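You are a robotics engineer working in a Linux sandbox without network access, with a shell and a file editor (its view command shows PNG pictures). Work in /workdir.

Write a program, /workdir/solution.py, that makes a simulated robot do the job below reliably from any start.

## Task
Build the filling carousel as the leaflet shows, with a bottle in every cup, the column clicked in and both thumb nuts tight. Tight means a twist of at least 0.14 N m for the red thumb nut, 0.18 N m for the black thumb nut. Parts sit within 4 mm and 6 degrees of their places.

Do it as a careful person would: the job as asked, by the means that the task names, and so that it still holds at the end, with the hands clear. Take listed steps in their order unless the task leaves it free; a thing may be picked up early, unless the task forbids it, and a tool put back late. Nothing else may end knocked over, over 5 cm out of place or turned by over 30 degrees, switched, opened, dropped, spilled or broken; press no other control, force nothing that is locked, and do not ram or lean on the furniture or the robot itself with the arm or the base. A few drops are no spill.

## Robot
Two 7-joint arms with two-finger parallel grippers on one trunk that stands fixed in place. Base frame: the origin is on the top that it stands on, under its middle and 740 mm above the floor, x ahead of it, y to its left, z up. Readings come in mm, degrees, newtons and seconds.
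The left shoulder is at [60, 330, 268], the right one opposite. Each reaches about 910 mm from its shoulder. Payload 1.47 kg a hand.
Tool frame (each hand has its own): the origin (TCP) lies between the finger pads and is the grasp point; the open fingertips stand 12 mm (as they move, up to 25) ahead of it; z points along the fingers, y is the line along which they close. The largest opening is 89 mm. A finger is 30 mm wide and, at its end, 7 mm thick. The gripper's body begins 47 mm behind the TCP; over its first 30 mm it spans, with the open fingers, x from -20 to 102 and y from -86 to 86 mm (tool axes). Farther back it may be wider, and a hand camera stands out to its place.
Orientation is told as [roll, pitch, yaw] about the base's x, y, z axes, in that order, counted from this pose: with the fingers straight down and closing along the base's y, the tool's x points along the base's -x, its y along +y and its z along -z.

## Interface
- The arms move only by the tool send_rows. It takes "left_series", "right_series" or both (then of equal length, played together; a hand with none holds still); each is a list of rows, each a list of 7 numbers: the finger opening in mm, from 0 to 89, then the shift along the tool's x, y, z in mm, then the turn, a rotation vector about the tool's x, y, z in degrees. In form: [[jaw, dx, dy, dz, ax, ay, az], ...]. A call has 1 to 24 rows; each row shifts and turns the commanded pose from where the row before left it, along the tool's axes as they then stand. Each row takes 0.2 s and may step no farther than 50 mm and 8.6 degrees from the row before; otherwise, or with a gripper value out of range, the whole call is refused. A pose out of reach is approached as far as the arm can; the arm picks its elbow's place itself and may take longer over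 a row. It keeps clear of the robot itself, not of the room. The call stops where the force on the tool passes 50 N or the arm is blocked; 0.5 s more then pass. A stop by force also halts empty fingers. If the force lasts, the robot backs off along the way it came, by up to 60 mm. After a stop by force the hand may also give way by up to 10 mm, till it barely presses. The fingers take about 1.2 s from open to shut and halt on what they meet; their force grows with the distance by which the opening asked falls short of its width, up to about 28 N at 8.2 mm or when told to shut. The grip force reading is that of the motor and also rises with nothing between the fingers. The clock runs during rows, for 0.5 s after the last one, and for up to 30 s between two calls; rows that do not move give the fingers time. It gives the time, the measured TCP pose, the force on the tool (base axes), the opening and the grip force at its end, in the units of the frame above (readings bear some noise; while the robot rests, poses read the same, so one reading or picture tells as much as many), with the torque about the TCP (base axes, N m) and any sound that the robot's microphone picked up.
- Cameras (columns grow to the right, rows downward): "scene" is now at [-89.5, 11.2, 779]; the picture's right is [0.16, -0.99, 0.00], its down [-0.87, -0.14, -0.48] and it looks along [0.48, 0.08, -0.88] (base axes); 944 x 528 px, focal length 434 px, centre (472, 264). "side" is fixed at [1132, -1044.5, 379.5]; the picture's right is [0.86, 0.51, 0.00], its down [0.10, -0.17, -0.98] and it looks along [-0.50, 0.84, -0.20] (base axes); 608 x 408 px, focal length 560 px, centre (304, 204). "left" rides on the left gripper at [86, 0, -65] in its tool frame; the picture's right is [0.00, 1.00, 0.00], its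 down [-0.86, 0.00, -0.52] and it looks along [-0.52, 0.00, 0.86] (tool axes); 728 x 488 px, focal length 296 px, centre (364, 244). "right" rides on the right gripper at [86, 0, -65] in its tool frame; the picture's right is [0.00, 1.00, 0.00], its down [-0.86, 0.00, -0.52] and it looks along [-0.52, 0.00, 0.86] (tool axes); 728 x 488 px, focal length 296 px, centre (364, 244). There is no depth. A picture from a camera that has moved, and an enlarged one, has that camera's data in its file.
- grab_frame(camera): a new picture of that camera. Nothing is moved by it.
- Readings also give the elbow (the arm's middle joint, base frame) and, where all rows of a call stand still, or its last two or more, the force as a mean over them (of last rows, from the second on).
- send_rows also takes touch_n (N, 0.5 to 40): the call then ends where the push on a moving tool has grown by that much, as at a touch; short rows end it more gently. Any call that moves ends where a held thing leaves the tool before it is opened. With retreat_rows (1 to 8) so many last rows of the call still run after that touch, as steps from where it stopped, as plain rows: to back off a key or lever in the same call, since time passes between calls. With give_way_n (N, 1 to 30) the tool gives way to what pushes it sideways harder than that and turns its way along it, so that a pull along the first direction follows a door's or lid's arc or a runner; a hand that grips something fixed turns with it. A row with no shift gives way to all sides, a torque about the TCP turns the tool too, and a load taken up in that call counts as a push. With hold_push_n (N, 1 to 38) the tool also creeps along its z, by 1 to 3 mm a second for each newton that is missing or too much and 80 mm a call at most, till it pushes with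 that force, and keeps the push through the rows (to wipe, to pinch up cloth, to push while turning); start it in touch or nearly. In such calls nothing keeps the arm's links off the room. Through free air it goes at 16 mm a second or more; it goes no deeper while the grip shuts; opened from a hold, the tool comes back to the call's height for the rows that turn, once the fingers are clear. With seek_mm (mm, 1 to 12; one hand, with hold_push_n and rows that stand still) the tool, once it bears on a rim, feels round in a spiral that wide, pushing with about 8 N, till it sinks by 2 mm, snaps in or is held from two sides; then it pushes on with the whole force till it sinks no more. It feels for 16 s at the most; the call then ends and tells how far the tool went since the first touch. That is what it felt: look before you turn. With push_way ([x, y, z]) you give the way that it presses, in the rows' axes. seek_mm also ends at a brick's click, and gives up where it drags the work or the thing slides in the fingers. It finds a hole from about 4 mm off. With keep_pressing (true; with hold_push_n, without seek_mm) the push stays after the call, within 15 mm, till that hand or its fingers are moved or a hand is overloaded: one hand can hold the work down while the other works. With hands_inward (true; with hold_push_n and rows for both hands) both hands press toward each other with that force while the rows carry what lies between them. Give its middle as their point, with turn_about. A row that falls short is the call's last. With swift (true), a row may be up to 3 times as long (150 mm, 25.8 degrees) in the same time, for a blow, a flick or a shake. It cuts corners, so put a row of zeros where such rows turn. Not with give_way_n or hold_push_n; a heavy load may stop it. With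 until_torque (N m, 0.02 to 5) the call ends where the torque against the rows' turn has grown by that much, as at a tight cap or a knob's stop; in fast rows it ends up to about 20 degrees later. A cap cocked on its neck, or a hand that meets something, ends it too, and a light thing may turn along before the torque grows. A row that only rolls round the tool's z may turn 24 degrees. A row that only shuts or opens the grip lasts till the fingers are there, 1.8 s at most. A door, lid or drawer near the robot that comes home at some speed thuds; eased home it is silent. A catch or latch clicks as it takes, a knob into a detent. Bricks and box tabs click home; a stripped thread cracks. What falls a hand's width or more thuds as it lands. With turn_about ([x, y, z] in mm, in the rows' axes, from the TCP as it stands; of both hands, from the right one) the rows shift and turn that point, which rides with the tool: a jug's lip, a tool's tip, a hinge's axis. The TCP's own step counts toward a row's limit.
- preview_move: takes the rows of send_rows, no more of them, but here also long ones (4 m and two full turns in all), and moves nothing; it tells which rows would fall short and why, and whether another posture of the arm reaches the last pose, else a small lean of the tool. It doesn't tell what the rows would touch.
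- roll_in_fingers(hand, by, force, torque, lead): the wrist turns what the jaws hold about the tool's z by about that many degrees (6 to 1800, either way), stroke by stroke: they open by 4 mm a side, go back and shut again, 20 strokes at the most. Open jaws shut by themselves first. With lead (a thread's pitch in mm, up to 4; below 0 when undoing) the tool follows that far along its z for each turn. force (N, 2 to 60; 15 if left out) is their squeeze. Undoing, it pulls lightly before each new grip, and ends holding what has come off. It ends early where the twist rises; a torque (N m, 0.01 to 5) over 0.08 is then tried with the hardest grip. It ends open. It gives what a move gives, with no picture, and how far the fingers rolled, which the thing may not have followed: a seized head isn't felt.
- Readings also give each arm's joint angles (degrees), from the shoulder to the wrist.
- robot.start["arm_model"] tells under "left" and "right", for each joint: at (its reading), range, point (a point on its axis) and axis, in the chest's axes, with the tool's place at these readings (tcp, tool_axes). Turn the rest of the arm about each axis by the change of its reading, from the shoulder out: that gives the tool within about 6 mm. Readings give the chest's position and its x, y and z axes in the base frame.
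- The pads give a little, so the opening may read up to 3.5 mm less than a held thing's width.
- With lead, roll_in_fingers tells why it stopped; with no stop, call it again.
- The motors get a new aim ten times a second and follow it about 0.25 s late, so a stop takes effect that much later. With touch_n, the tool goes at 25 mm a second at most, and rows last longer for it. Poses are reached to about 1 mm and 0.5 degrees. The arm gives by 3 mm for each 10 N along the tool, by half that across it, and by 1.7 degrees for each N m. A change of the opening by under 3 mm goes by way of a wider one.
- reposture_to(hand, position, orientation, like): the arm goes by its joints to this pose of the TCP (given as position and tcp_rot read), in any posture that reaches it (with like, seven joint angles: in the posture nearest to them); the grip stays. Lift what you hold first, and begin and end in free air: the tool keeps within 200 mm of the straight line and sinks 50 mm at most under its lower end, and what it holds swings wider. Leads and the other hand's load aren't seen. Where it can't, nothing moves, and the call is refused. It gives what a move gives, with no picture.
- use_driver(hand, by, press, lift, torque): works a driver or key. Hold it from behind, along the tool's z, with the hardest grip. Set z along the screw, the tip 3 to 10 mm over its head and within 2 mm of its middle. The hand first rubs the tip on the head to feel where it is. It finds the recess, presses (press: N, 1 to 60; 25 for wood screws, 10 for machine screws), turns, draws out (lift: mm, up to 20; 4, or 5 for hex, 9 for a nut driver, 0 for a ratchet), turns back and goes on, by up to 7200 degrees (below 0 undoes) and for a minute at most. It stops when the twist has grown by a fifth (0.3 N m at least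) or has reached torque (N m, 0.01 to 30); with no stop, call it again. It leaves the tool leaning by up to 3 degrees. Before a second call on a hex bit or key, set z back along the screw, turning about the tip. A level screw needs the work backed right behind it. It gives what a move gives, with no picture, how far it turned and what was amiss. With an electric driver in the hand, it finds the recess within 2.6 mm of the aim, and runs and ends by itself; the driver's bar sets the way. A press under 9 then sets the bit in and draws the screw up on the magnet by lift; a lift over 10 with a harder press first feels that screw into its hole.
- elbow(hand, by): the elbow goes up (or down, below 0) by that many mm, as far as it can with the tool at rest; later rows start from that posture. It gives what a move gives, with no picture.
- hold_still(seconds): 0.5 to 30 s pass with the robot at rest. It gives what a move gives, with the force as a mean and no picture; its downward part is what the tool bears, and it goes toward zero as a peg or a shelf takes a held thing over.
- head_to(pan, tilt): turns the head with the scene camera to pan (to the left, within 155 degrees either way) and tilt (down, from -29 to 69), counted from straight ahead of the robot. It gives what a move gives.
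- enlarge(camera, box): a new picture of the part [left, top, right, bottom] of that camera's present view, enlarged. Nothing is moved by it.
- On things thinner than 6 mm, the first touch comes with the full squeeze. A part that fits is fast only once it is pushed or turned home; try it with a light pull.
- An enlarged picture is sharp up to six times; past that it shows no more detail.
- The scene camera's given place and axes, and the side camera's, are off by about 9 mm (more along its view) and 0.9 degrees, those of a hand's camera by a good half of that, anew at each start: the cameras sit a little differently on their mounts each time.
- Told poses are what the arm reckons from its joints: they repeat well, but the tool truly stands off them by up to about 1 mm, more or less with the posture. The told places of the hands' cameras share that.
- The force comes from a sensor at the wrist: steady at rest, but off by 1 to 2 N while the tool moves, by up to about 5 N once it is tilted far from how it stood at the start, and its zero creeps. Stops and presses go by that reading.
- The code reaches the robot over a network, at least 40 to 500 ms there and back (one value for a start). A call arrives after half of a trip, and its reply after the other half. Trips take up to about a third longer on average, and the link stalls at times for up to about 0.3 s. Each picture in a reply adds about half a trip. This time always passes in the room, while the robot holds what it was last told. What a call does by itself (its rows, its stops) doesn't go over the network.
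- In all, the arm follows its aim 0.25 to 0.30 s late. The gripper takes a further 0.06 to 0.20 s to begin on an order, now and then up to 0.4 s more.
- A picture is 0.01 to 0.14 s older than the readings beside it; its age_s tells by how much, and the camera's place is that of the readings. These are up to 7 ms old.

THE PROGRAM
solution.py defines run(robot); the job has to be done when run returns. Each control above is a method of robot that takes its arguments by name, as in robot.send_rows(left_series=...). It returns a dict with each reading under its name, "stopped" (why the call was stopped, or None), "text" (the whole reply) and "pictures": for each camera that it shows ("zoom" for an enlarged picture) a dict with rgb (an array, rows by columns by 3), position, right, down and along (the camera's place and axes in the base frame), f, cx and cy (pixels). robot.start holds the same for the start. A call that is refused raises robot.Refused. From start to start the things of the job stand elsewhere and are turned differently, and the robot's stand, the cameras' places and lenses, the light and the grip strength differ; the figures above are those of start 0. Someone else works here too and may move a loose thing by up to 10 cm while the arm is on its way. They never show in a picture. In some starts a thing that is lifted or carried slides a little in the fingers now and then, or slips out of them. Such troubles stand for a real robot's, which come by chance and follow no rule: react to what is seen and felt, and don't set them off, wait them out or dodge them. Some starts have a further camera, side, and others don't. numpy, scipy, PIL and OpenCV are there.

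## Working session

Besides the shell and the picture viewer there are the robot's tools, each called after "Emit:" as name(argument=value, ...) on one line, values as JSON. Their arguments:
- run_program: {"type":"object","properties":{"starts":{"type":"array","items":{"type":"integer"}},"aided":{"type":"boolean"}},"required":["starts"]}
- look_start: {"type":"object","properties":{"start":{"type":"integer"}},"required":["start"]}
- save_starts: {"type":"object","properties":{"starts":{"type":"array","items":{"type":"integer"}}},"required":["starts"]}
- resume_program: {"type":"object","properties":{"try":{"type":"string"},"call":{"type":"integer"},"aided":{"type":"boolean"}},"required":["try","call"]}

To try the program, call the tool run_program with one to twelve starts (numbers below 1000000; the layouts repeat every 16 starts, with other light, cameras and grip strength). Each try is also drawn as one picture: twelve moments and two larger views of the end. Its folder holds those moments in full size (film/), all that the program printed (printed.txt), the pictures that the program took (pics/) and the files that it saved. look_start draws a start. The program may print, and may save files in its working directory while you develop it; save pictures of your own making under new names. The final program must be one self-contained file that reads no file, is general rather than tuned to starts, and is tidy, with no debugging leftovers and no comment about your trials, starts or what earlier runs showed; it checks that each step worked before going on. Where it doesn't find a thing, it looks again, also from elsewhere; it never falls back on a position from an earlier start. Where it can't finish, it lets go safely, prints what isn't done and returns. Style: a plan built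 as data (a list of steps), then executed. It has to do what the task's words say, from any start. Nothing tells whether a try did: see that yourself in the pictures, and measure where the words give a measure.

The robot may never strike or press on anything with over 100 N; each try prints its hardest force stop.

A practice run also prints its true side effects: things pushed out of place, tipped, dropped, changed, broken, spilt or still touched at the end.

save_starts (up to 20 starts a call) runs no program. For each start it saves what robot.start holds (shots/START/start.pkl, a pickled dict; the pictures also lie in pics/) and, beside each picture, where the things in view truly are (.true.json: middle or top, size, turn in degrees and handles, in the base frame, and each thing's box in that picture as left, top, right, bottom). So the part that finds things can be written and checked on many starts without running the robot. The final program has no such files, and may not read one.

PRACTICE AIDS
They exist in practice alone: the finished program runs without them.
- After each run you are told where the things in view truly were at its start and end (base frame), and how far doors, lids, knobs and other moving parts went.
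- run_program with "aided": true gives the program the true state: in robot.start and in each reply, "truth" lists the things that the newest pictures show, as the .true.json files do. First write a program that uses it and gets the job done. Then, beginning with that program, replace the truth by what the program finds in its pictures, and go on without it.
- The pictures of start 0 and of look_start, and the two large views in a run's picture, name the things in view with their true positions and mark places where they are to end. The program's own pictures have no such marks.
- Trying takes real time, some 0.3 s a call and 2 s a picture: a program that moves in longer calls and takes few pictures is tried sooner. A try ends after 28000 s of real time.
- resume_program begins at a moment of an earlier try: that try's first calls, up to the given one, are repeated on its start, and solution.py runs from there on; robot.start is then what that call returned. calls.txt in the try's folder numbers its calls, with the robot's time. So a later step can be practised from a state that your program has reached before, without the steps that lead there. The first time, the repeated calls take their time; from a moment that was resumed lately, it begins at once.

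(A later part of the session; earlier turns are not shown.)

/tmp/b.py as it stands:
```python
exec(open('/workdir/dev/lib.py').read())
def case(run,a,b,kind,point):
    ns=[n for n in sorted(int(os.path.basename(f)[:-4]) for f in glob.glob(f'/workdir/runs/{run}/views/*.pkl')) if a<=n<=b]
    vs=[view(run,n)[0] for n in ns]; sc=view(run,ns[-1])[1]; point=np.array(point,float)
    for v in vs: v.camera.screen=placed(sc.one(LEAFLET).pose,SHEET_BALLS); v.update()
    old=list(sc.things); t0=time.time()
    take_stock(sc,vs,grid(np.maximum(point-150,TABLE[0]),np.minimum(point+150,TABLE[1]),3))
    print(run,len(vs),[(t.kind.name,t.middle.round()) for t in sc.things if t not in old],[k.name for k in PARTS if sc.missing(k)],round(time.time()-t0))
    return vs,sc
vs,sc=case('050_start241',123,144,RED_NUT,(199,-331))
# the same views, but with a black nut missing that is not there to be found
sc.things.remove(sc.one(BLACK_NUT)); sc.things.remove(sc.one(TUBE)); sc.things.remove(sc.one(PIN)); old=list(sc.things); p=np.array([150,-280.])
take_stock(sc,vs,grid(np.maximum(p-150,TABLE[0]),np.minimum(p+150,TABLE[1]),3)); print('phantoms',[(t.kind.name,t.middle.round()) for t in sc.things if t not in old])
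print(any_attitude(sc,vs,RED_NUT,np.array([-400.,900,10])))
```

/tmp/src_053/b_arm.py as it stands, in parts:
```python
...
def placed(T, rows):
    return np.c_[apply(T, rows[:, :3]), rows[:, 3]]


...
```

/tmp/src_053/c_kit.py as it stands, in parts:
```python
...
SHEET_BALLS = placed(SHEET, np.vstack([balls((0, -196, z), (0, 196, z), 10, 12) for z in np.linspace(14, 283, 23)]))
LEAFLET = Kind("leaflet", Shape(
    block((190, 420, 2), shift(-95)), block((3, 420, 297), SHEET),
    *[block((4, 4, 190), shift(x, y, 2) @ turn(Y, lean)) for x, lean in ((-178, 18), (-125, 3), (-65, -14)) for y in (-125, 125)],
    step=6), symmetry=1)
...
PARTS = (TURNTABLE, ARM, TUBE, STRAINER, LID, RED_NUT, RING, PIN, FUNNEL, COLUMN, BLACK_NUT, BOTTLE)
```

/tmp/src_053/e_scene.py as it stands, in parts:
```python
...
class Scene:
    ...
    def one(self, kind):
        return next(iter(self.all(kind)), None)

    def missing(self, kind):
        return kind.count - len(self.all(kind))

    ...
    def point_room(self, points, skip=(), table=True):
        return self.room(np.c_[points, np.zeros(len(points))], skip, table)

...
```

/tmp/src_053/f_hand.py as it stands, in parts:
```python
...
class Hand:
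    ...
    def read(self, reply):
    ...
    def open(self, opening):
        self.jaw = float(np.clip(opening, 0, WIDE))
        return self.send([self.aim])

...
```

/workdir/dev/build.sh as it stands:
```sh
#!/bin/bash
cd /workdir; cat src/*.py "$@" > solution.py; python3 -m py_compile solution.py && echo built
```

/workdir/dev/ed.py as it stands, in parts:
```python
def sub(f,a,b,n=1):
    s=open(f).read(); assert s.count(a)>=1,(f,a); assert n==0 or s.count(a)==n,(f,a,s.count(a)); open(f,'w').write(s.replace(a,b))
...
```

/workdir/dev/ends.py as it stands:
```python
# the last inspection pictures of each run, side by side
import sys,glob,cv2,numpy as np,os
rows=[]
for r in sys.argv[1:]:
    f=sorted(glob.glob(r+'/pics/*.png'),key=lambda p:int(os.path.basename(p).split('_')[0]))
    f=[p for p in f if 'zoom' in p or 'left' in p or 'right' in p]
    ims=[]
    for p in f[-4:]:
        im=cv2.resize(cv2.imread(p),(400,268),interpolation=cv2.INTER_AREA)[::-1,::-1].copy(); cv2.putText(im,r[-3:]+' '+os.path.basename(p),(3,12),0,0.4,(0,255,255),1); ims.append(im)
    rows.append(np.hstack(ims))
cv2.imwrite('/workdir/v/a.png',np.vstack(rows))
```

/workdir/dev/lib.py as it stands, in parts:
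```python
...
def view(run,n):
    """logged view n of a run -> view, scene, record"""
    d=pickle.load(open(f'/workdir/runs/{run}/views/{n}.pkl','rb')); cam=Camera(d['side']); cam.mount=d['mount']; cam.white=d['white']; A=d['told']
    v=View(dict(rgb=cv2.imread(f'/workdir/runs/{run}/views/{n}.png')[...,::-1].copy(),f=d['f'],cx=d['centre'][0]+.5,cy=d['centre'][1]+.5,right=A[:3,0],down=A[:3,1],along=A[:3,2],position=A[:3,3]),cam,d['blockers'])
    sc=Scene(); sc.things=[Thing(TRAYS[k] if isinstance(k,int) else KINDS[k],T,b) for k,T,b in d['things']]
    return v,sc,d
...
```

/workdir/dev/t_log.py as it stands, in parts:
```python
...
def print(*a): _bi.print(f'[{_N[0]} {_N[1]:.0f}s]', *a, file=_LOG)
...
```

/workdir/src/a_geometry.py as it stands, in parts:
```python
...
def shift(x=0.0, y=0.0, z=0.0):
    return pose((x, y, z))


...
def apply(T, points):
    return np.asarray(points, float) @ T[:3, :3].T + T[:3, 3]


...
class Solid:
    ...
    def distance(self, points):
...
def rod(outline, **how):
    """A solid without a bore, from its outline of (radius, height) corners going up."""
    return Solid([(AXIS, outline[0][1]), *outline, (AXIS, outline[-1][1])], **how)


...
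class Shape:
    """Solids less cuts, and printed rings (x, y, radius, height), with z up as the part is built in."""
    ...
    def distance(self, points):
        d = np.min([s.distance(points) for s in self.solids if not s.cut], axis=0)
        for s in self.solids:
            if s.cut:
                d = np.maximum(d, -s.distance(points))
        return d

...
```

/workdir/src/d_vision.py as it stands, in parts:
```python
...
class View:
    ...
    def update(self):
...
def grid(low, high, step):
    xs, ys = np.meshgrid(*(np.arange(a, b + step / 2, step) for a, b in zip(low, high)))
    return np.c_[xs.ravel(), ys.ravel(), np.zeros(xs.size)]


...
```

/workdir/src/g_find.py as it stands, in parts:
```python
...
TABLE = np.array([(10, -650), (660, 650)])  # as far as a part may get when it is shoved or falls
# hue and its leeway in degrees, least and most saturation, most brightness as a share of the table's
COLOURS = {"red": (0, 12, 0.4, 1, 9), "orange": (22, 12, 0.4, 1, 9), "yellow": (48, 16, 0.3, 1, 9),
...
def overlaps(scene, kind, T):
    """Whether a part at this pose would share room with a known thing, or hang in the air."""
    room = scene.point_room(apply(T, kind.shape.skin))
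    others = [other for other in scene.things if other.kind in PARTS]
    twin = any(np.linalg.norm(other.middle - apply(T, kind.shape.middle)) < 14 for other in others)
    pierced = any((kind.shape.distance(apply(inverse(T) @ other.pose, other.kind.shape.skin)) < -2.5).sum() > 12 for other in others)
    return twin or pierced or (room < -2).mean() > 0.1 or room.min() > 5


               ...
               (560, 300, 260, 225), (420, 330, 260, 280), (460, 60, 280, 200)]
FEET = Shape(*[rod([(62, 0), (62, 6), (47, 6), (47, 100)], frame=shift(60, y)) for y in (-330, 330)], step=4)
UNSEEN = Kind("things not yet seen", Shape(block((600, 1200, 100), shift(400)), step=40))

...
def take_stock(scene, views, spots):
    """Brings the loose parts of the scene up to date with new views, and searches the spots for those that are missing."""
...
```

```bash
cd /workdir && python3 - <<'E'
exec(open('/workdir/dev/ed.py').read())
feet="FEET = Shape(*[rod([(62, 0), (62, 6), (47, 6), (47, 100)], frame=shift(60, y)) for y in (-330, 330)], step=4)\n"
sub(G,feet,"",1)
sub(G,"# hue and its leeway",feet+"# hue and its leeway",1)
sub(G,'''    """Whether a part at this pose would share room with a known thing, or hang in the air."""
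    room = scene.point_room(apply(T, kind.shape.skin))
''','''    """Whether a part at this pose would share room with a known thing or an arm's foot, or hang in the air."""
    middle, room = apply(T, kind.shape.middle), scene.point_room(apply(T, kind.shape.skin))
    underfoot = FEET.distance(np.array([(*middle[:2], 3)]))[0] < 0
''',1)
sub(G,"other.middle - apply(T, kind.shape.middle)) < 14","other.middle - middle) < 14",1)
sub(G,"    return twin or pierced or","    return underfoot or twin or pierced or",1)
E
sed -n 1,16p src/g_find.py; sed -n '/^def overlaps/,/^def colour_spots/p' src/g_find.py
cat >> /tmp/b.py <<'E'
run='052_start248'
ns=[n for n in sorted(int(os.path.basename(f)[:-4]) for f in glob.glob(f'/workdir/runs/{run}/views/*.pkl')) if 473<=n<=526]
vs=[view(run,n)[0] for n in ns]; sc=view(run,ns[-1])[1]
for v in vs: v.camera.screen=placed(sc.one(LEAFLET).pose,SHEET_BALLS); v.update()
old=list(sc.things); t0=time.time(); take_stock(sc,vs,grid(*TABLE,3))
print(run,len(vs),[(t.kind.name,t.middle.round()) for t in sc.things if t not in old],[k.name for k in PARTS if sc.missing(k)],round(time.time()-t0))
E
OMP_NUM_THREADS=1 timeout 400 python3 /tmp/b.py
```

```text
# ---------------------------------------------------------------- finding things

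WORK_AREA = np.array([(70, -620), (660, 620)])
TABLE = np.array([(10, -650), (660, 650)])  # as far as a part may get when it is shoved or falls
FEET = Shape(*[rod([(62, 0), (62, 6), (47, 6), (47, 100)], frame=shift(60, y)) for y in (-330, 330)], step=4)
# hue and its leeway in degrees, least and most saturation, most brightness as a share of the table's
COLOURS = {"red": (0, 12, 0.4, 1, 9), "orange": (22, 12, 0.4, 1, 9), "yellow": (48, 16, 0.3, 1, 9),
           "green": (130, 35, 0.25, 1, 9), "teal": (180, 20, 0.25, 1, 9), "blue": (220, 15, 0.35, 1, 9),
           "purple": (270, 25, 0.25, 1, 9), "cream": (45, 25, 0.08, 0.55, 9), "black": (0, 180, 0, 0.45, 0.58),
           "metal": (0, 180, 0, 0.3, 9), "glass": (0, 180, 0, 0.3, 9)}
COLOURLESS = ("metal", "glass")
CLEAR, SURE, LIKELY = 0.68, 0.55, 0.4


def overlaps(scene, kind, T):
    """Whether a part at this pose would share room with a known thing or an arm's foot, or hang in the air."""
    middle, room = apply(T, kind.shape.middle), scene.point_room(apply(T, kind.shape.skin))
    underfoot = FEET.distance(np.array([(*middle[:2], 3)]))[0] < 0
    others = [other for other in scene.things if other.kind in PARTS]
    twin = any(np.linalg.norm(other.middle - middle) < 14 for other in others)
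    pierced = any((kind.shape.distance(apply(inverse(T) @ other.pose, other.kind.shape.skin)) < -2.5).sum() > 12 for other in others)
    return underfoot or twin or pierced or (room < -2).mean() > 0.1 or room.min() > 5


def colour_spots(scene, views, kind, spots):
050_start241 11 [('red thumb nut', array([ 199., -332.,    8.]))] [] 2
phantoms []
[]
052_start248 30 [('strainer', array([535., 356.,  13.])), ('funnel', array([496., 349.,  20.])), ('black thumb nut', array([ 95., 116.,  10.]))] [] 87
```

```bash
cd /workdir && dev/build.sh && wc -l solution.py && python3 -c "import ast;ast.parse(open('solution.py').read())" && diff solution.py /tmp/solution_053.py | head -80
```

```text
built
2448 solution.py
861c861
<     """The views that show these points best; at least one."""
---
>     """The views that show these points best."""
863c863
<     return [view for view, weight in zip(views, choose_views(views, weights, most)[:, 0]) if weight > 0.02] or views[:1]
---
>     return [view for view, weight in zip(views, choose_views(views, weights, most)[:, 0]) if weight > 0.02]
1346,1348c1346
< WORK_AREA = np.array([(70, -620), (660, 620)])
< TABLE = np.array([(10, -650), (660, 650)])  # as far as a part may get when it is shoved or falls
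< FEET = Shape(*[rod([(62, 0), (62, 6), (47, 6), (47, 100)], frame=shift(60, y)) for y in (-330, 330)], step=4)
---
> TABLE = np.array([(70, -620), (660, 620)])
1444,1446c1442,1443
<     """Whether a part at this pose would share room with a known thing or an arm's foot, or hang in the air."""
<     middle, room = apply(T, kind.shape.middle), scene.point_room(apply(T, kind.shape.skin))
<     underfoot = FEET.distance(np.array([(*middle[:2], 3)]))[0] < 0
---
>     """Whether a part at this pose would share room with a known thing, or hang in the air."""
>     room = scene.point_room(apply(T, kind.shape.skin))
1448c1445
<     twin = any(np.linalg.norm(other.middle - middle) < 14 for other in others)
---
>     twin = any(np.linalg.norm(other.middle - apply(T, kind.shape.middle)) < 14 for other in others)
1450c1447
<     return underfoot or twin or pierced or (room < -2).mean() > 0.1 or room.min() > 5
---
>     return twin or pierced or (room < -2).mean() > 0.1 or room.min() > 5
1556a1554
> FEET = Shape(*[rod([(62, 0), (62, 6), (47, 6), (47, 100)], frame=shift(60, y)) for y in (-330, 330)], step=4)
1646c1644
<     for kind, spots in [(COLUMN, rack), *((kind, grid(*WORK_AREA, 3)) for kind in PARTS)]:
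---
>     for kind, spots in [(COLUMN, rack), *((kind, grid(*TABLE, 3)) for kind in PARTS)]:
2287,2288c2285,2287
<     if not scene.loose(kind):
<         look_everywhere(scene, hands)
---
>     for _ in range(2):
>         if not scene.loose(kind):
>             look_everywhere(scene, hands)
```

Emit:
run_program(starts=[308,309,310,311])

```text
start 308: the program ran to its end; ended at 1076 s after 547 calls; force stops 0; side effects: none; picture: runs/055_start308/film.png
truly, at the start (base frame, mm): carousel base middle [415.0, 38.0, 30.0], turned 90.0 degrees; thrust ring middle [390.0, -336.0, 16.0], turned 88.0 degrees; turntable middle [546.0, -295.0, 27.0], turned 156.0 degrees; index pin middle [574.0, -45.0, 22.0], turned 66.0 degrees; ruled bottle middle [212.0, 361.0, 40.0], turned -86.0 degrees; ruled bottle middle [207.0, 429.0, 40.0], turned 134.0 degrees; ruled bottle middle [286.0, 328.0, 44.0], turned -77.0 degrees; ruled bottle middle [464.0, 390.0, 44.0], turned 29.0 degrees; ruled bottle middle [627.0, 357.0, 40.0], turned 42.0 degrees; ruled bottle middle [376.0, 525.0, 40.0], turned 122.0 degrees; spacer tube middle [294.0, 35.0, 35.0], turned -130.0 degrees; funnel arm middle [562.0, 113.0, 15.0], turned -43.0 degrees; collar funnel middle [541.0, 248.0, 33.0], turned 105.0 degrees; strainer middle [574.0, 18.0, 9.0], turned -14.0 degrees; dust lid middle [473.0, 500.0, 13.0], turned 3.0 degrees; square column middle [322.0, -254.0, 22.0], turned -76.0 degrees
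truly, at the end (base frame, mm): carousel base middle [415.0, 38.0, 30.0], turned 90.0 degrees; thrust ring middle [415.0, 6.0, 17.0], turned 109.0 degrees; turntable middle [415.0, 6.0, 34.0], turned 151.0 degrees; index pin middle [488.0, 8.0, 26.0], turned 146.0 degrees; ruled bottle middle [460.0, -19.0, 63.0], turned -72.0 degrees; ruled bottle middle [460.0, 32.0, 63.0], turned 142.0 degrees; ruled bottle middle [417.0, -46.0, 63.0], turned -52.0 degrees; ruled bottle middle [370.0, 31.0, 63.0], turned 13.0 degrees; ruled bottle middle [414.0, 58.0, 63.0], turned 56.0 degrees; ruled bottle middle [371.0, -21.0, 63.0], turned 130.0 degrees; spacer tube middle [415.0, 120.0, 85.0], turned -90.0 degrees; funnel arm middle [415.0, 90.0, 135.0], turned 89.0 degrees; collar funnel middle [414.0, 58.0, 135.0], turned 112.0 degrees; strainer middle [415.0, 58.0, 167.0], turned -9.0 degrees; dust lid middle [415.0, 57.0, 183.0], turned 8.0 degrees; square column middle [415.0, 121.0, 87.0], turned 0.0 degrees
red thumb nut: tightened with 0.32 N m
index pin: the index pin has slid in the fingers
index pin: the index pin could not be set as it was held
black thumb nut: tightened with 0.30 N m
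The carousel is built.

start 309: the program ran to its end; ended at 1074 s after 537 calls; force stops 0; side effects: none; picture: runs/055_start309/film.png
truly, at the start (base frame, mm): carousel base middle [377.0, 51.0, 30.0], turned 86.0 degrees; thrust ring middle [382.0, -348.0, 16.0], turned 91.0 degrees; turntable middle [511.0, -295.0, 27.0], turned 91.0 degrees; index pin middle [445.0, -176.0, 26.0], turned -81.0 degrees; ruled bottle middle [472.0, 307.0, 44.0], turned -176.0 degrees; ruled bottle middle [185.0, 449.0, 40.0], turned 5.0 degrees; ruled bottle middle [327.0, 402.0, 44.0], turned -11.0 degrees; ruled bottle middle [565.0, 45.0, 40.0], turned 29.0 degrees; ruled bottle middle [402.0, 365.0, 44.0], turned 1.0 degrees; ruled bottle middle [463.0, 385.0, 44.0], turned -40.0 degrees; spacer tube middle [541.0, -13.0, 35.0], turned 46.0 degrees; funnel arm middle [567.0, 346.0, 27.0], turned -70.0 degrees; collar funnel middle [280.0, 329.0, 33.0], turned -80.0 degrees; strainer middle [473.0, 522.0, 9.0], turned -34.0 degrees; dust lid middle [341.0, 499.0, 13.0], turned 29.0 degrees; square column middle [311.0, -269.0, 22.0], turned -60.0 degrees
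truly, at the end (base frame, mm): carousel base middle [377.0, 51.0, 30.0], turned 86.0 degrees; thrust ring middle [375.0, 19.0, 17.0], turned 97.0 degrees; turntable middle [374.0, 19.0, 34.0], turned 85.0 degrees; index pin middle [447.0, 14.0, 26.0], turned -88.0 degrees; ruled bottle middle [332.0, 48.0, 63.0], turned -167.0 degrees; ruled bottle middle [421.0, 41.0, 63.0], turned 39.0 degrees; ruled bottle middle [417.0, -11.0, 63.0], turned -21.0 degrees; ruled bottle middle [378.0, 70.0, 63.0], turned 40.0 degrees; ruled bottle middle [370.0, -33.0, 63.0], turned 20.0 degrees; ruled bottle middle [327.0, -4.0, 63.0], turned -49.0 degrees; spacer tube middle [383.0, 134.0, 85.0], turned 86.0 degrees; funnel arm middle [381.0, 103.0, 135.0], turned 86.0 degrees; collar funnel middle [380.0, 71.0, 135.0], turned -89.0 degrees; strainer middle [380.0, 72.0, 167.0], turned -30.0 degrees; dust lid middle [380.0, 72.0, 183.0], turned 34.0 degrees; square column middle [383.0, 134.0, 87.0], turned 86.0 degrees
red thumb nut: tightened with 0.25 N m
column: the column lies otherwise than it seemed
column: the column lies otherwise than it seemed
black thumb nut: tightened with 0.32 N m
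The carousel is built.

start 310: the program ran to its end; ended at 1236 s after 535 calls; force stops 0; side effects: none; picture: runs/055_start310/film.png
truly, at the start (base frame, mm): carousel base middle [478.0, 54.0, 30.0], turned 179.0 degrees; thrust ring middle [370.0, -327.0, 16.0], turned 90.0 degrees; turntable middle [531.0, -290.0, 27.0], turned -149.0 degrees; index pin middle [483.0, -105.0, 22.0], turned 163.0 degrees; ruled bottle middle [332.0, 382.0, 44.0], turned -103.0 degrees; ruled bottle middle [326.0, 308.0, 44.0], turned -101.0 degrees; ruled bottle middle [552.0, 383.0, 44.0], turned 109.0 degrees; ruled bottle middle [196.0, 466.0, 40.0], turned -48.0 degrees; ruled bottle middle [460.0, 309.0, 44.0], turned -72.0 degrees; ruled bottle middle [197.0, 345.0, 40.0], turned -93.0 degrees; spacer tube middle [453.0, -63.0, 35.0], turned -2.0 degrees; funnel arm middle [519.0, 244.0, 23.0], turned 82.0 degrees; collar funnel middle [599.0, 244.0, 29.0], turned 24.0 degrees; strainer middle [343.0, 534.0, 9.0], turned 34.0 degrees; dust lid middle [443.0, 408.0, 17.0], turned 109.0 degrees; square column middle [300.0, -247.0, 22.0], turned -77.0 degrees
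truly, at the end (base frame, mm): carousel base middle [478.0, 54.0, 30.0], turned 179.0 degrees; thrust ring middle [510.0, 54.0, 17.0], turned 84.0 degrees; turntable middle [510.0, 53.0, 34.0], turned -122.0 degrees; index pin middle [512.0, 126.0, 26.0], turned 74.0 degrees; ruled bottle middle [535.0, 7.0, 63.0], turned -110.0 degrees; ruled bottle middle [562.0, 52.0, 63.0], turned -117.0 degrees; ruled bottle middle [458.0, 55.0, 63.0], turned 102.0 degrees; ruled bottle middle [486.0, 100.0, 63.0], turned -35.0 degrees; ruled bottle middle [483.0, 9.0, 63.0], turned -54.0 degrees; ruled bottle middle [538.0, 97.0, 63.0], turned -117.0 degrees; spacer tube middle [395.0, 55.0, 85.0], turned -2.0 degrees; funnel arm middle [426.0, 54.0, 135.0], turned 179.0 degrees; collar funnel middle [457.0, 54.0, 135.0], turned -18.0 degrees; strainer middle [458.0, 54.0, 167.0], turned 36.0 degrees; dust lid middle [458.0, 53.0, 183.0], turned 105.0 degrees; square column middle [395.0, 55.0, 87.0], turned 89.0 degrees
red thumb nut: tightened with 0.25 N m
index pin: the index pin has slid in the fingers
index pin: the index pin could not be set as it was held
black thumb nut: tightened with 0.32 N m
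The carousel is built.

start 311: the program ran to its end; ended at 1164 s after 558 calls; force stops 0; side effects: none; picture: runs/055_start311/film.png
truly, at the start (base frame, mm): carousel base middle [392.0, 52.0, 30.0], turned 90.0 degrees; thrust ring middle [370.0, -327.0, 16.0], turned 90.0 degrees; turntable middle [524.0, -286.0, 27.0], turned -18.0 degrees; index pin middle [369.0, -104.0, 22.0], turned -58.0 degrees; ruled bottle middle [188.0, 402.0, 40.0], turned 154.0 degrees; ruled bottle middle [537.0, 402.0, 44.0], turned -69.0 degrees; ruled bottle middle [436.0, 306.0, 44.0], turned -158.0 degrees; ruled bottle middle [490.0, 485.0, 40.0], turned -22.0 degrees; ruled bottle middle [613.0, 352.0, 40.0], turned 83.0 degrees; ruled bottle middle [406.0, 243.0, 44.0], turned 17.0 degrees; spacer tube middle [339.0, -255.0, 39.0], turned -94.0 degrees; funnel arm middle [574.0, 5.0, 15.0], turned 84.0 degrees; collar funnel middle [336.0, 523.0, 29.0], turned -99.0 degrees; strainer middle [235.0, 314.0, 9.0], turned 148.0 degrees; dust lid middle [554.0, 239.0, 17.0], turned 167.0 degrees; square column middle [300.0, -247.0, 22.0], turned -48.0 degrees
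truly, at the end (base frame, mm): carousel base middle [392.0, 52.0, 30.0], turned 90.0 degrees; thrust ring middle [392.0, 20.0, 17.0], turned 93.0 degrees; turntable middle [392.0, 20.0, 34.0], turned -31.0 degrees; index pin middle [465.0, 20.0, 26.0], turned -107.0 degrees; ruled bottle middle [438.0, 46.0, 63.0], turned -163.0 degrees; ruled bottle middle [348.0, 47.0, 63.0], turned -96.0 degrees; ruled bottle middle [391.0, -32.0, 63.0], turned -167.0 degrees; ruled bottle middle [347.0, -5.0, 63.0], turned -14.0 degrees; ruled bottle middle [394.0, 72.0, 63.0], turned 83.0 degrees; ruled bottle middle [438.0, -6.0, 63.0], turned -2.0 degrees; spacer tube middle [392.0, 135.0, 85.0], turned -90.0 degrees; funnel arm middle [392.0, 104.0, 135.0], turned 90.0 degrees; collar funnel middle [392.0, 72.0, 135.0], turned -109.0 degrees; strainer middle [392.0, 72.0, 167.0], turned 145.0 degrees; dust lid middle [392.0, 72.0, 183.0], turned 169.0 degrees; square column middle [392.0, 135.0, 87.0], turned 0.0 degrees
red thumb nut: tightened with 0.31 N m
black thumb nut: tightened with 0.31 N m
The carousel is built.
```

```bash
cd /workdir && cp solution.py /tmp/solution_055.py && rm -rf /tmp/src_055 && cp -r src /tmp/src_055 && python3 dev/ends.py runs/055* && ls v/a.png
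```

```text
v/a.png
```

View /workdir/v/a.png

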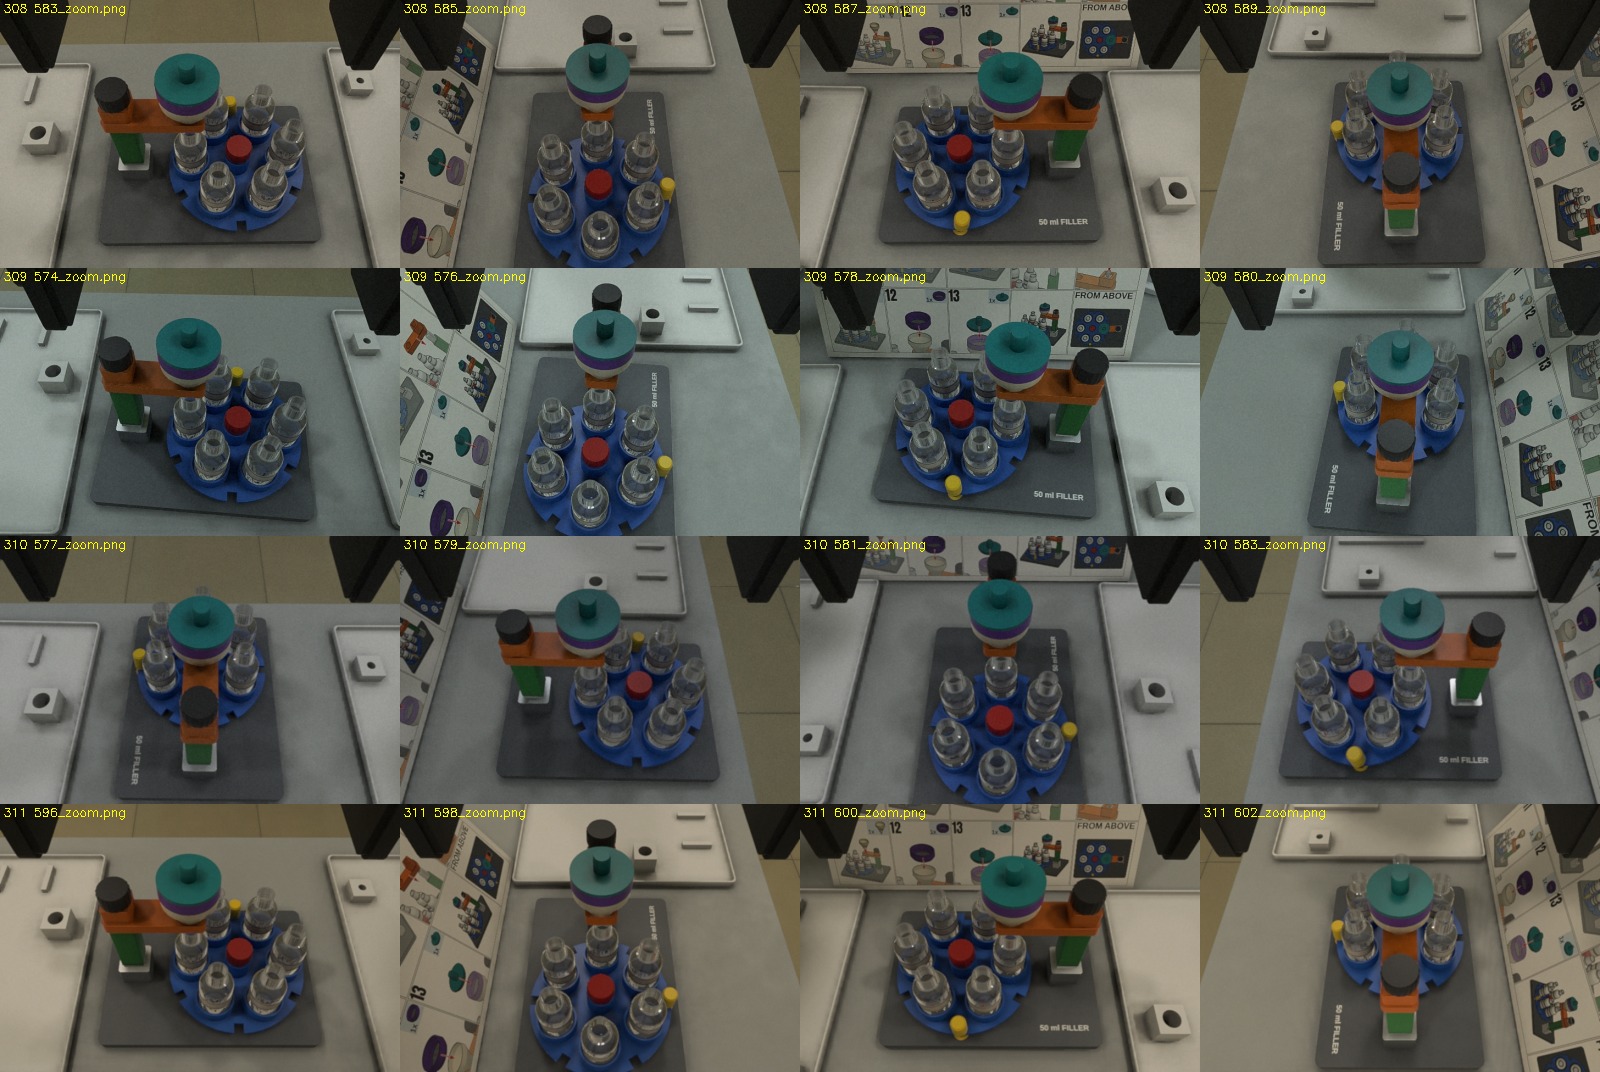

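Emit:
run_program(starts=[312,313,314,315])

```text
start 312: the program ran to its end; ended at 977 s after 501 calls; force stops 0; side effects: none; picture: runs/056_start312/film.png
truly, at the start (base frame, mm): carousel base middle [393.0, 0.0, 30.0], turned 99.0 degrees; thrust ring middle [396.0, -380.0, 16.0], turned 97.0 degrees; turntable middle [512.0, -337.0, 27.0], turned -78.0 degrees; index pin middle [441.0, -187.0, 26.0], turned -171.0 degrees; ruled bottle middle [564.0, 106.0, 40.0], turned 123.0 degrees; ruled bottle middle [466.0, 244.0, 44.0], turned 106.0 degrees; ruled bottle middle [305.0, 209.0, 44.0], turned 154.0 degrees; ruled bottle middle [430.0, 505.0, 40.0], turned 43.0 degrees; ruled bottle middle [162.0, 247.0, 40.0], turned 82.0 degrees; ruled bottle middle [616.0, 255.0, 40.0], turned -83.0 degrees; spacer tube middle [557.0, 43.0, 35.0], turned -131.0 degrees; funnel arm middle [216.0, 345.0, 15.0], turned 45.0 degrees; collar funnel middle [376.0, 213.0, 33.0], turned -101.0 degrees; strainer middle [533.0, 355.0, 13.0], turned 100.0 degrees; dust lid middle [266.0, 453.0, 13.0], turned 155.0 degrees; square column middle [317.0, -308.0, 22.0], turned -41.0 degrees
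truly, at the end (base frame, mm): carousel base middle [393.0, 0.0, 30.0], turned 99.0 degrees; thrust ring middle [398.0, -32.0, 17.0], turned 101.0 degrees; turntable middle [398.0, -32.0, 34.0], turned -80.0 degrees; index pin middle [470.0, -20.0, 26.0], turned 107.0 degrees; ruled bottle middle [350.0, -14.0, 63.0], turned 109.0 degrees; ruled bottle middle [358.0, -65.0, 63.0], turned 116.0 degrees; ruled bottle middle [446.0, -50.0, 63.0], turned 137.0 degrees; ruled bottle middle [407.0, -84.0, 63.0], turned 39.0 degrees; ruled bottle middle [439.0, 1.0, 63.0], turned 87.0 degrees; ruled bottle middle [389.0, 19.0, 63.0], turned -81.0 degrees; spacer tube middle [380.0, 82.0, 85.0], turned -171.0 degrees; funnel arm middle [385.0, 51.0, 135.0], turned 99.0 degrees; collar funnel middle [390.0, 19.0, 135.0], turned -114.0 degrees; strainer middle [390.0, 20.0, 167.0], turned 92.0 degrees; dust lid middle [390.0, 20.0, 183.0], turned 149.0 degrees; square column middle [379.0, 82.0, 87.0], turned 9.0 degrees
red thumb nut: tightened with 0.32 N m
black thumb nut: tightened with 0.34 N m
The carousel is built.

start 313: the program ran to its end; ended at 1225 s after 619 calls; force stops 0; side effects: none; picture: runs/056_start313/film.png
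truly, at the start (base frame, mm): carousel base middle [412.0, -13.0, 30.0], turned 179.0 degrees; thrust ring middle [370.0, -327.0, 16.0], turned 90.0 degrees; turntable middle [491.0, -356.0, 27.0], turned 173.0 degrees; index pin middle [590.0, -226.0, 22.0], turned -160.0 degrees; ruled bottle middle [468.0, 369.0, 44.0], turned 123.0 degrees; ruled bottle middle [395.0, 267.0, 44.0], turned 133.0 degrees; ruled bottle middle [450.0, 137.0, 40.0], turned 180.0 degrees; ruled bottle middle [581.0, 79.0, 40.0], turned 165.0 degrees; ruled bottle middle [548.0, 393.0, 44.0], turned -21.0 degrees; ruled bottle middle [483.0, 283.0, 44.0], turned 115.0 degrees; spacer tube middle [519.0, 161.0, 35.0], turned -112.0 degrees; funnel arm middle [376.0, 411.0, 24.0], turned 123.0 degrees; collar funnel middle [271.0, 523.0, 29.0], turned 134.0 degrees; strainer middle [611.0, 282.0, 9.0], turned -153.0 degrees; dust lid middle [491.0, 505.0, 13.0], turned -135.0 degrees; square column middle [300.0, -247.0, 22.0], turned 62.0 degrees
truly, at the end (base frame, mm): carousel base middle [412.0, -13.0, 30.0], turned 179.0 degrees; thrust ring middle [444.0, -14.0, 17.0], turned 93.0 degrees; turntable middle [444.0, -13.0, 34.0], turned 179.0 degrees; index pin middle [445.0, 60.0, 26.0], turned 95.0 degrees; ruled bottle middle [496.0, -14.0, 63.0], turned 63.0 degrees; ruled bottle middle [420.0, 32.0, 63.0], turned 118.0 degrees; ruled bottle middle [472.0, 31.0, 63.0], turned 164.0 degrees; ruled bottle middle [393.0, -12.0, 63.0], turned 169.0 degrees; ruled bottle middle [418.0, -57.0, 63.0], turned -3.0 degrees; ruled bottle middle [470.0, -58.0, 63.0], turned 112.0 degrees; spacer tube middle [330.0, -12.0, 85.0], turned -91.0 degrees; funnel arm middle [360.0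, -12.0, 135.0], turned 179.0 degrees; collar funnel middle [393.0, -13.0, 135.0], turned 158.0 degrees; strainer middle [393.0, -13.0, 167.0], turned -154.0 degrees; dust lid middle [393.0, -13.0, 183.0], turned -132.0 degrees; square column middle [329.0, -12.0, 87.0], turned 90.0 degrees
red thumb nut: tightened with 0.35 N m
bottle: the bottle slipped out of the fingers
funnel arm: the fingers did not get the funnel arm
funnel arm: the funnel arm lies otherwise than it seemed
funnel arm: the funnel arm lies otherwise than it seemed
black thumb nut: tightened with 0.34 N m
funnel: the funnel slipped out of the fingers
The carousel is built.

start 314: the program ran to its end; ended at 1118 s after 598 calls; force stops 0; side effects: none; picture: runs/056_start314/film.png
truly, at the start (base frame, mm): carousel base middle [451.0, -63.0, 30.0], turned -88.0 degrees; thrust ring middle [383.0, -439.0, 16.0], turned 85.0 degrees; turntable middle [531.0, -499.0, 26.0], turned 26.0 degrees; index pin middle [594.0, -152.0, 22.0], turned -140.0 degrees; ruled bottle middle [409.0, 132.0, 44.0], turned 43.0 degrees; ruled bottle middle [285.0, 308.0, 44.0], turned 70.0 degrees; ruled bottle middle [364.0, 387.0, 40.0], turned -26.0 degrees; ruled bottle middle [474.0, 189.0, 44.0], turned -74.0 degrees; ruled bottle middle [333.0, 136.0, 44.0], turned -106.0 degrees; ruled bottle middle [449.0, 415.0, 40.0], turned 122.0 degrees; spacer tube middle [303.0, -56.0, 35.0], turned -101.0 degrees; funnel arm middle [585.0, 219.0, 27.0], turned 136.0 degrees; collar funnel middle [357.0, 288.0, 33.0], turned 112.0 degrees; strainer middle [542.0, 311.0, 13.0], turned 35.0 degrees; dust lid middle [455.0, 305.0, 17.0], turned 90.0 degrees; square column middle [320.0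, -353.0, 22.0], turned 71.0 degrees
truly, at the end (base frame, mm): carousel base middle [451.0, -63.0, 30.0], turned -88.0 degrees; thrust ring middle [449.0, -31.0, 17.0], turned 84.0 degrees; turntable middle [450.0, -31.0, 34.0], turned 32.0 degrees; index pin middle [377.0, -33.0, 26.0], turned 140.0 degrees; ruled bottle middle [495.0, -4.0, 63.0], turned 59.0 degrees; ruled bottle middle [406.0, -58.0, 63.0], turned 75.0 degrees; ruled bottle middle [449.0, 21.0, 63.0], turned -31.0 degrees; ruled bottle middle [452.0, -83.0, 63.0], turned -76.0 degrees; ruled bottle middle [404.0, -7.0, 63.0], turned -131.0 degrees; ruled bottle middle [495.0, -55.0, 63.0], turned 99.0 degrees; spacer tube middle [454.0, -146.0, 85.0], turned -88.0 degrees; funnel arm middle [453.0, -115.0, 135.0], turned -88.0 degrees; collar funnel middle [452.0, -84.0, 135.0], turned 103.0 degrees; strainer middle [452.0, -83.0, 167.0], turned 30.0 degrees; dust lid middle [453.0, -83.0, 183.0], turned 94.0 degrees; square column middle [454.0, -146.0, 87.0], turned 92.0 degrees
red thumb nut: the red thumb nut is not where it was
red thumb nut: tightened with 0.25 N m
black thumb nut: the black thumb nut has slid in the fingers
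black thumb nut: the black thumb nut could not be set as it was held
black thumb nut: tightened with 0.28 N m
The carousel is built.

start 315: the program ran to its end; ended at 990 s after 480 calls; force stops 0; side effects: none; picture: runs/056_start315/film.png
truly, at the start (base frame, mm): carousel base middle [377.0, 53.0, 30.0], turned 88.0 degrees; thrust ring middle [386.0, -287.0, 16.0], turned 89.0 degrees; turntable middle [516.0, -238.0, 27.0], turned 89.0 degrees; index pin middle [552.0, 24.0, 22.0], turned -83.0 degrees; ruled bottle middle [600.0, 137.0, 40.0], turned 139.0 degrees; ruled bottle middle [487.0, 388.0, 44.0], turned 16.0 degrees; ruled bottle middle [246.0, 282.0, 40.0], turned 75.0 degrees; ruled bottle middle [529.0, 142.0, 40.0], turned 157.0 degrees; ruled bottle middle [365.0, 305.0, 44.0], turned -139.0 degrees; ruled bottle middle [327.0, 411.0, 44.0], turned -39.0 degrees; spacer tube middle [407.0, -232.0, 39.0], turned 112.0 degrees; funnel arm middle [554.0, 295.0, 27.0], turned 165.0 degrees; collar funnel middle [379.0, 536.0, 29.0], turned -54.0 degrees; strainer middle [455.0, 323.0, 13.0], turned 90.0 degrees; dust lid middle [555.0, 510.0, 13.0], turned 108.0 degrees; square column middle [317.0, -205.0, 22.0], turned -45.0 degrees
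truly, at the end (base frame, mm): carousel base middle [377.0, 53.0, 30.0], turned 88.0 degrees; thrust ring middle [376.0, 20.0, 17.0], turned 94.0 degrees; turntable middle [376.0, 20.0, 34.0], turned 88.0 degrees; index pin middle [449.0, 19.0, 26.0], turned 0.0 degrees; ruled bottle middle [377.0, 72.0, 63.0], turned 146.0 degrees; ruled bottle middle [331.0, -4.0, 63.0], turned 9.0 degrees; ruled bottle middle [422.0, 45.0, 63.0], turned 81.0 degrees; ruled bottle middle [332.0, 47.0, 63.0], turned 165.0 degrees; ruled bottle middle [374.0, -32.0, 63.0], turned -160.0 degrees; ruled bottle middle [420.0, -7.0, 63.0], turned -13.0 degrees; spacer tube middle [379.0, 136.0, 85.0], turned 88.0 degrees; funnel arm middle [378.0, 104.0, 135.0], turned 88.0 degrees; collar funnel middle [378.0, 72.0, 135.0], turned -54.0 degrees; strainer middle [378.0, 72.0, 167.0], turned 80.0 degrees; dust lid middle [377.0, 73.0, 183.0], turned 115.0 degrees; square column middle [380.0, 135.0, 87.0], turned -92.0 degrees
red thumb nut: tightened with 0.31 N m
black thumb nut: tightened with 0.31 N m
The carousel is built.
```

```bash
cd /workdir && python3 dev/ends.py runs/056* && ls v/a.png; grep -n -i "thud\|slip\|leaves\|left the" runs/056_start313/calls.txt | head
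```

```text
v/a.png
```

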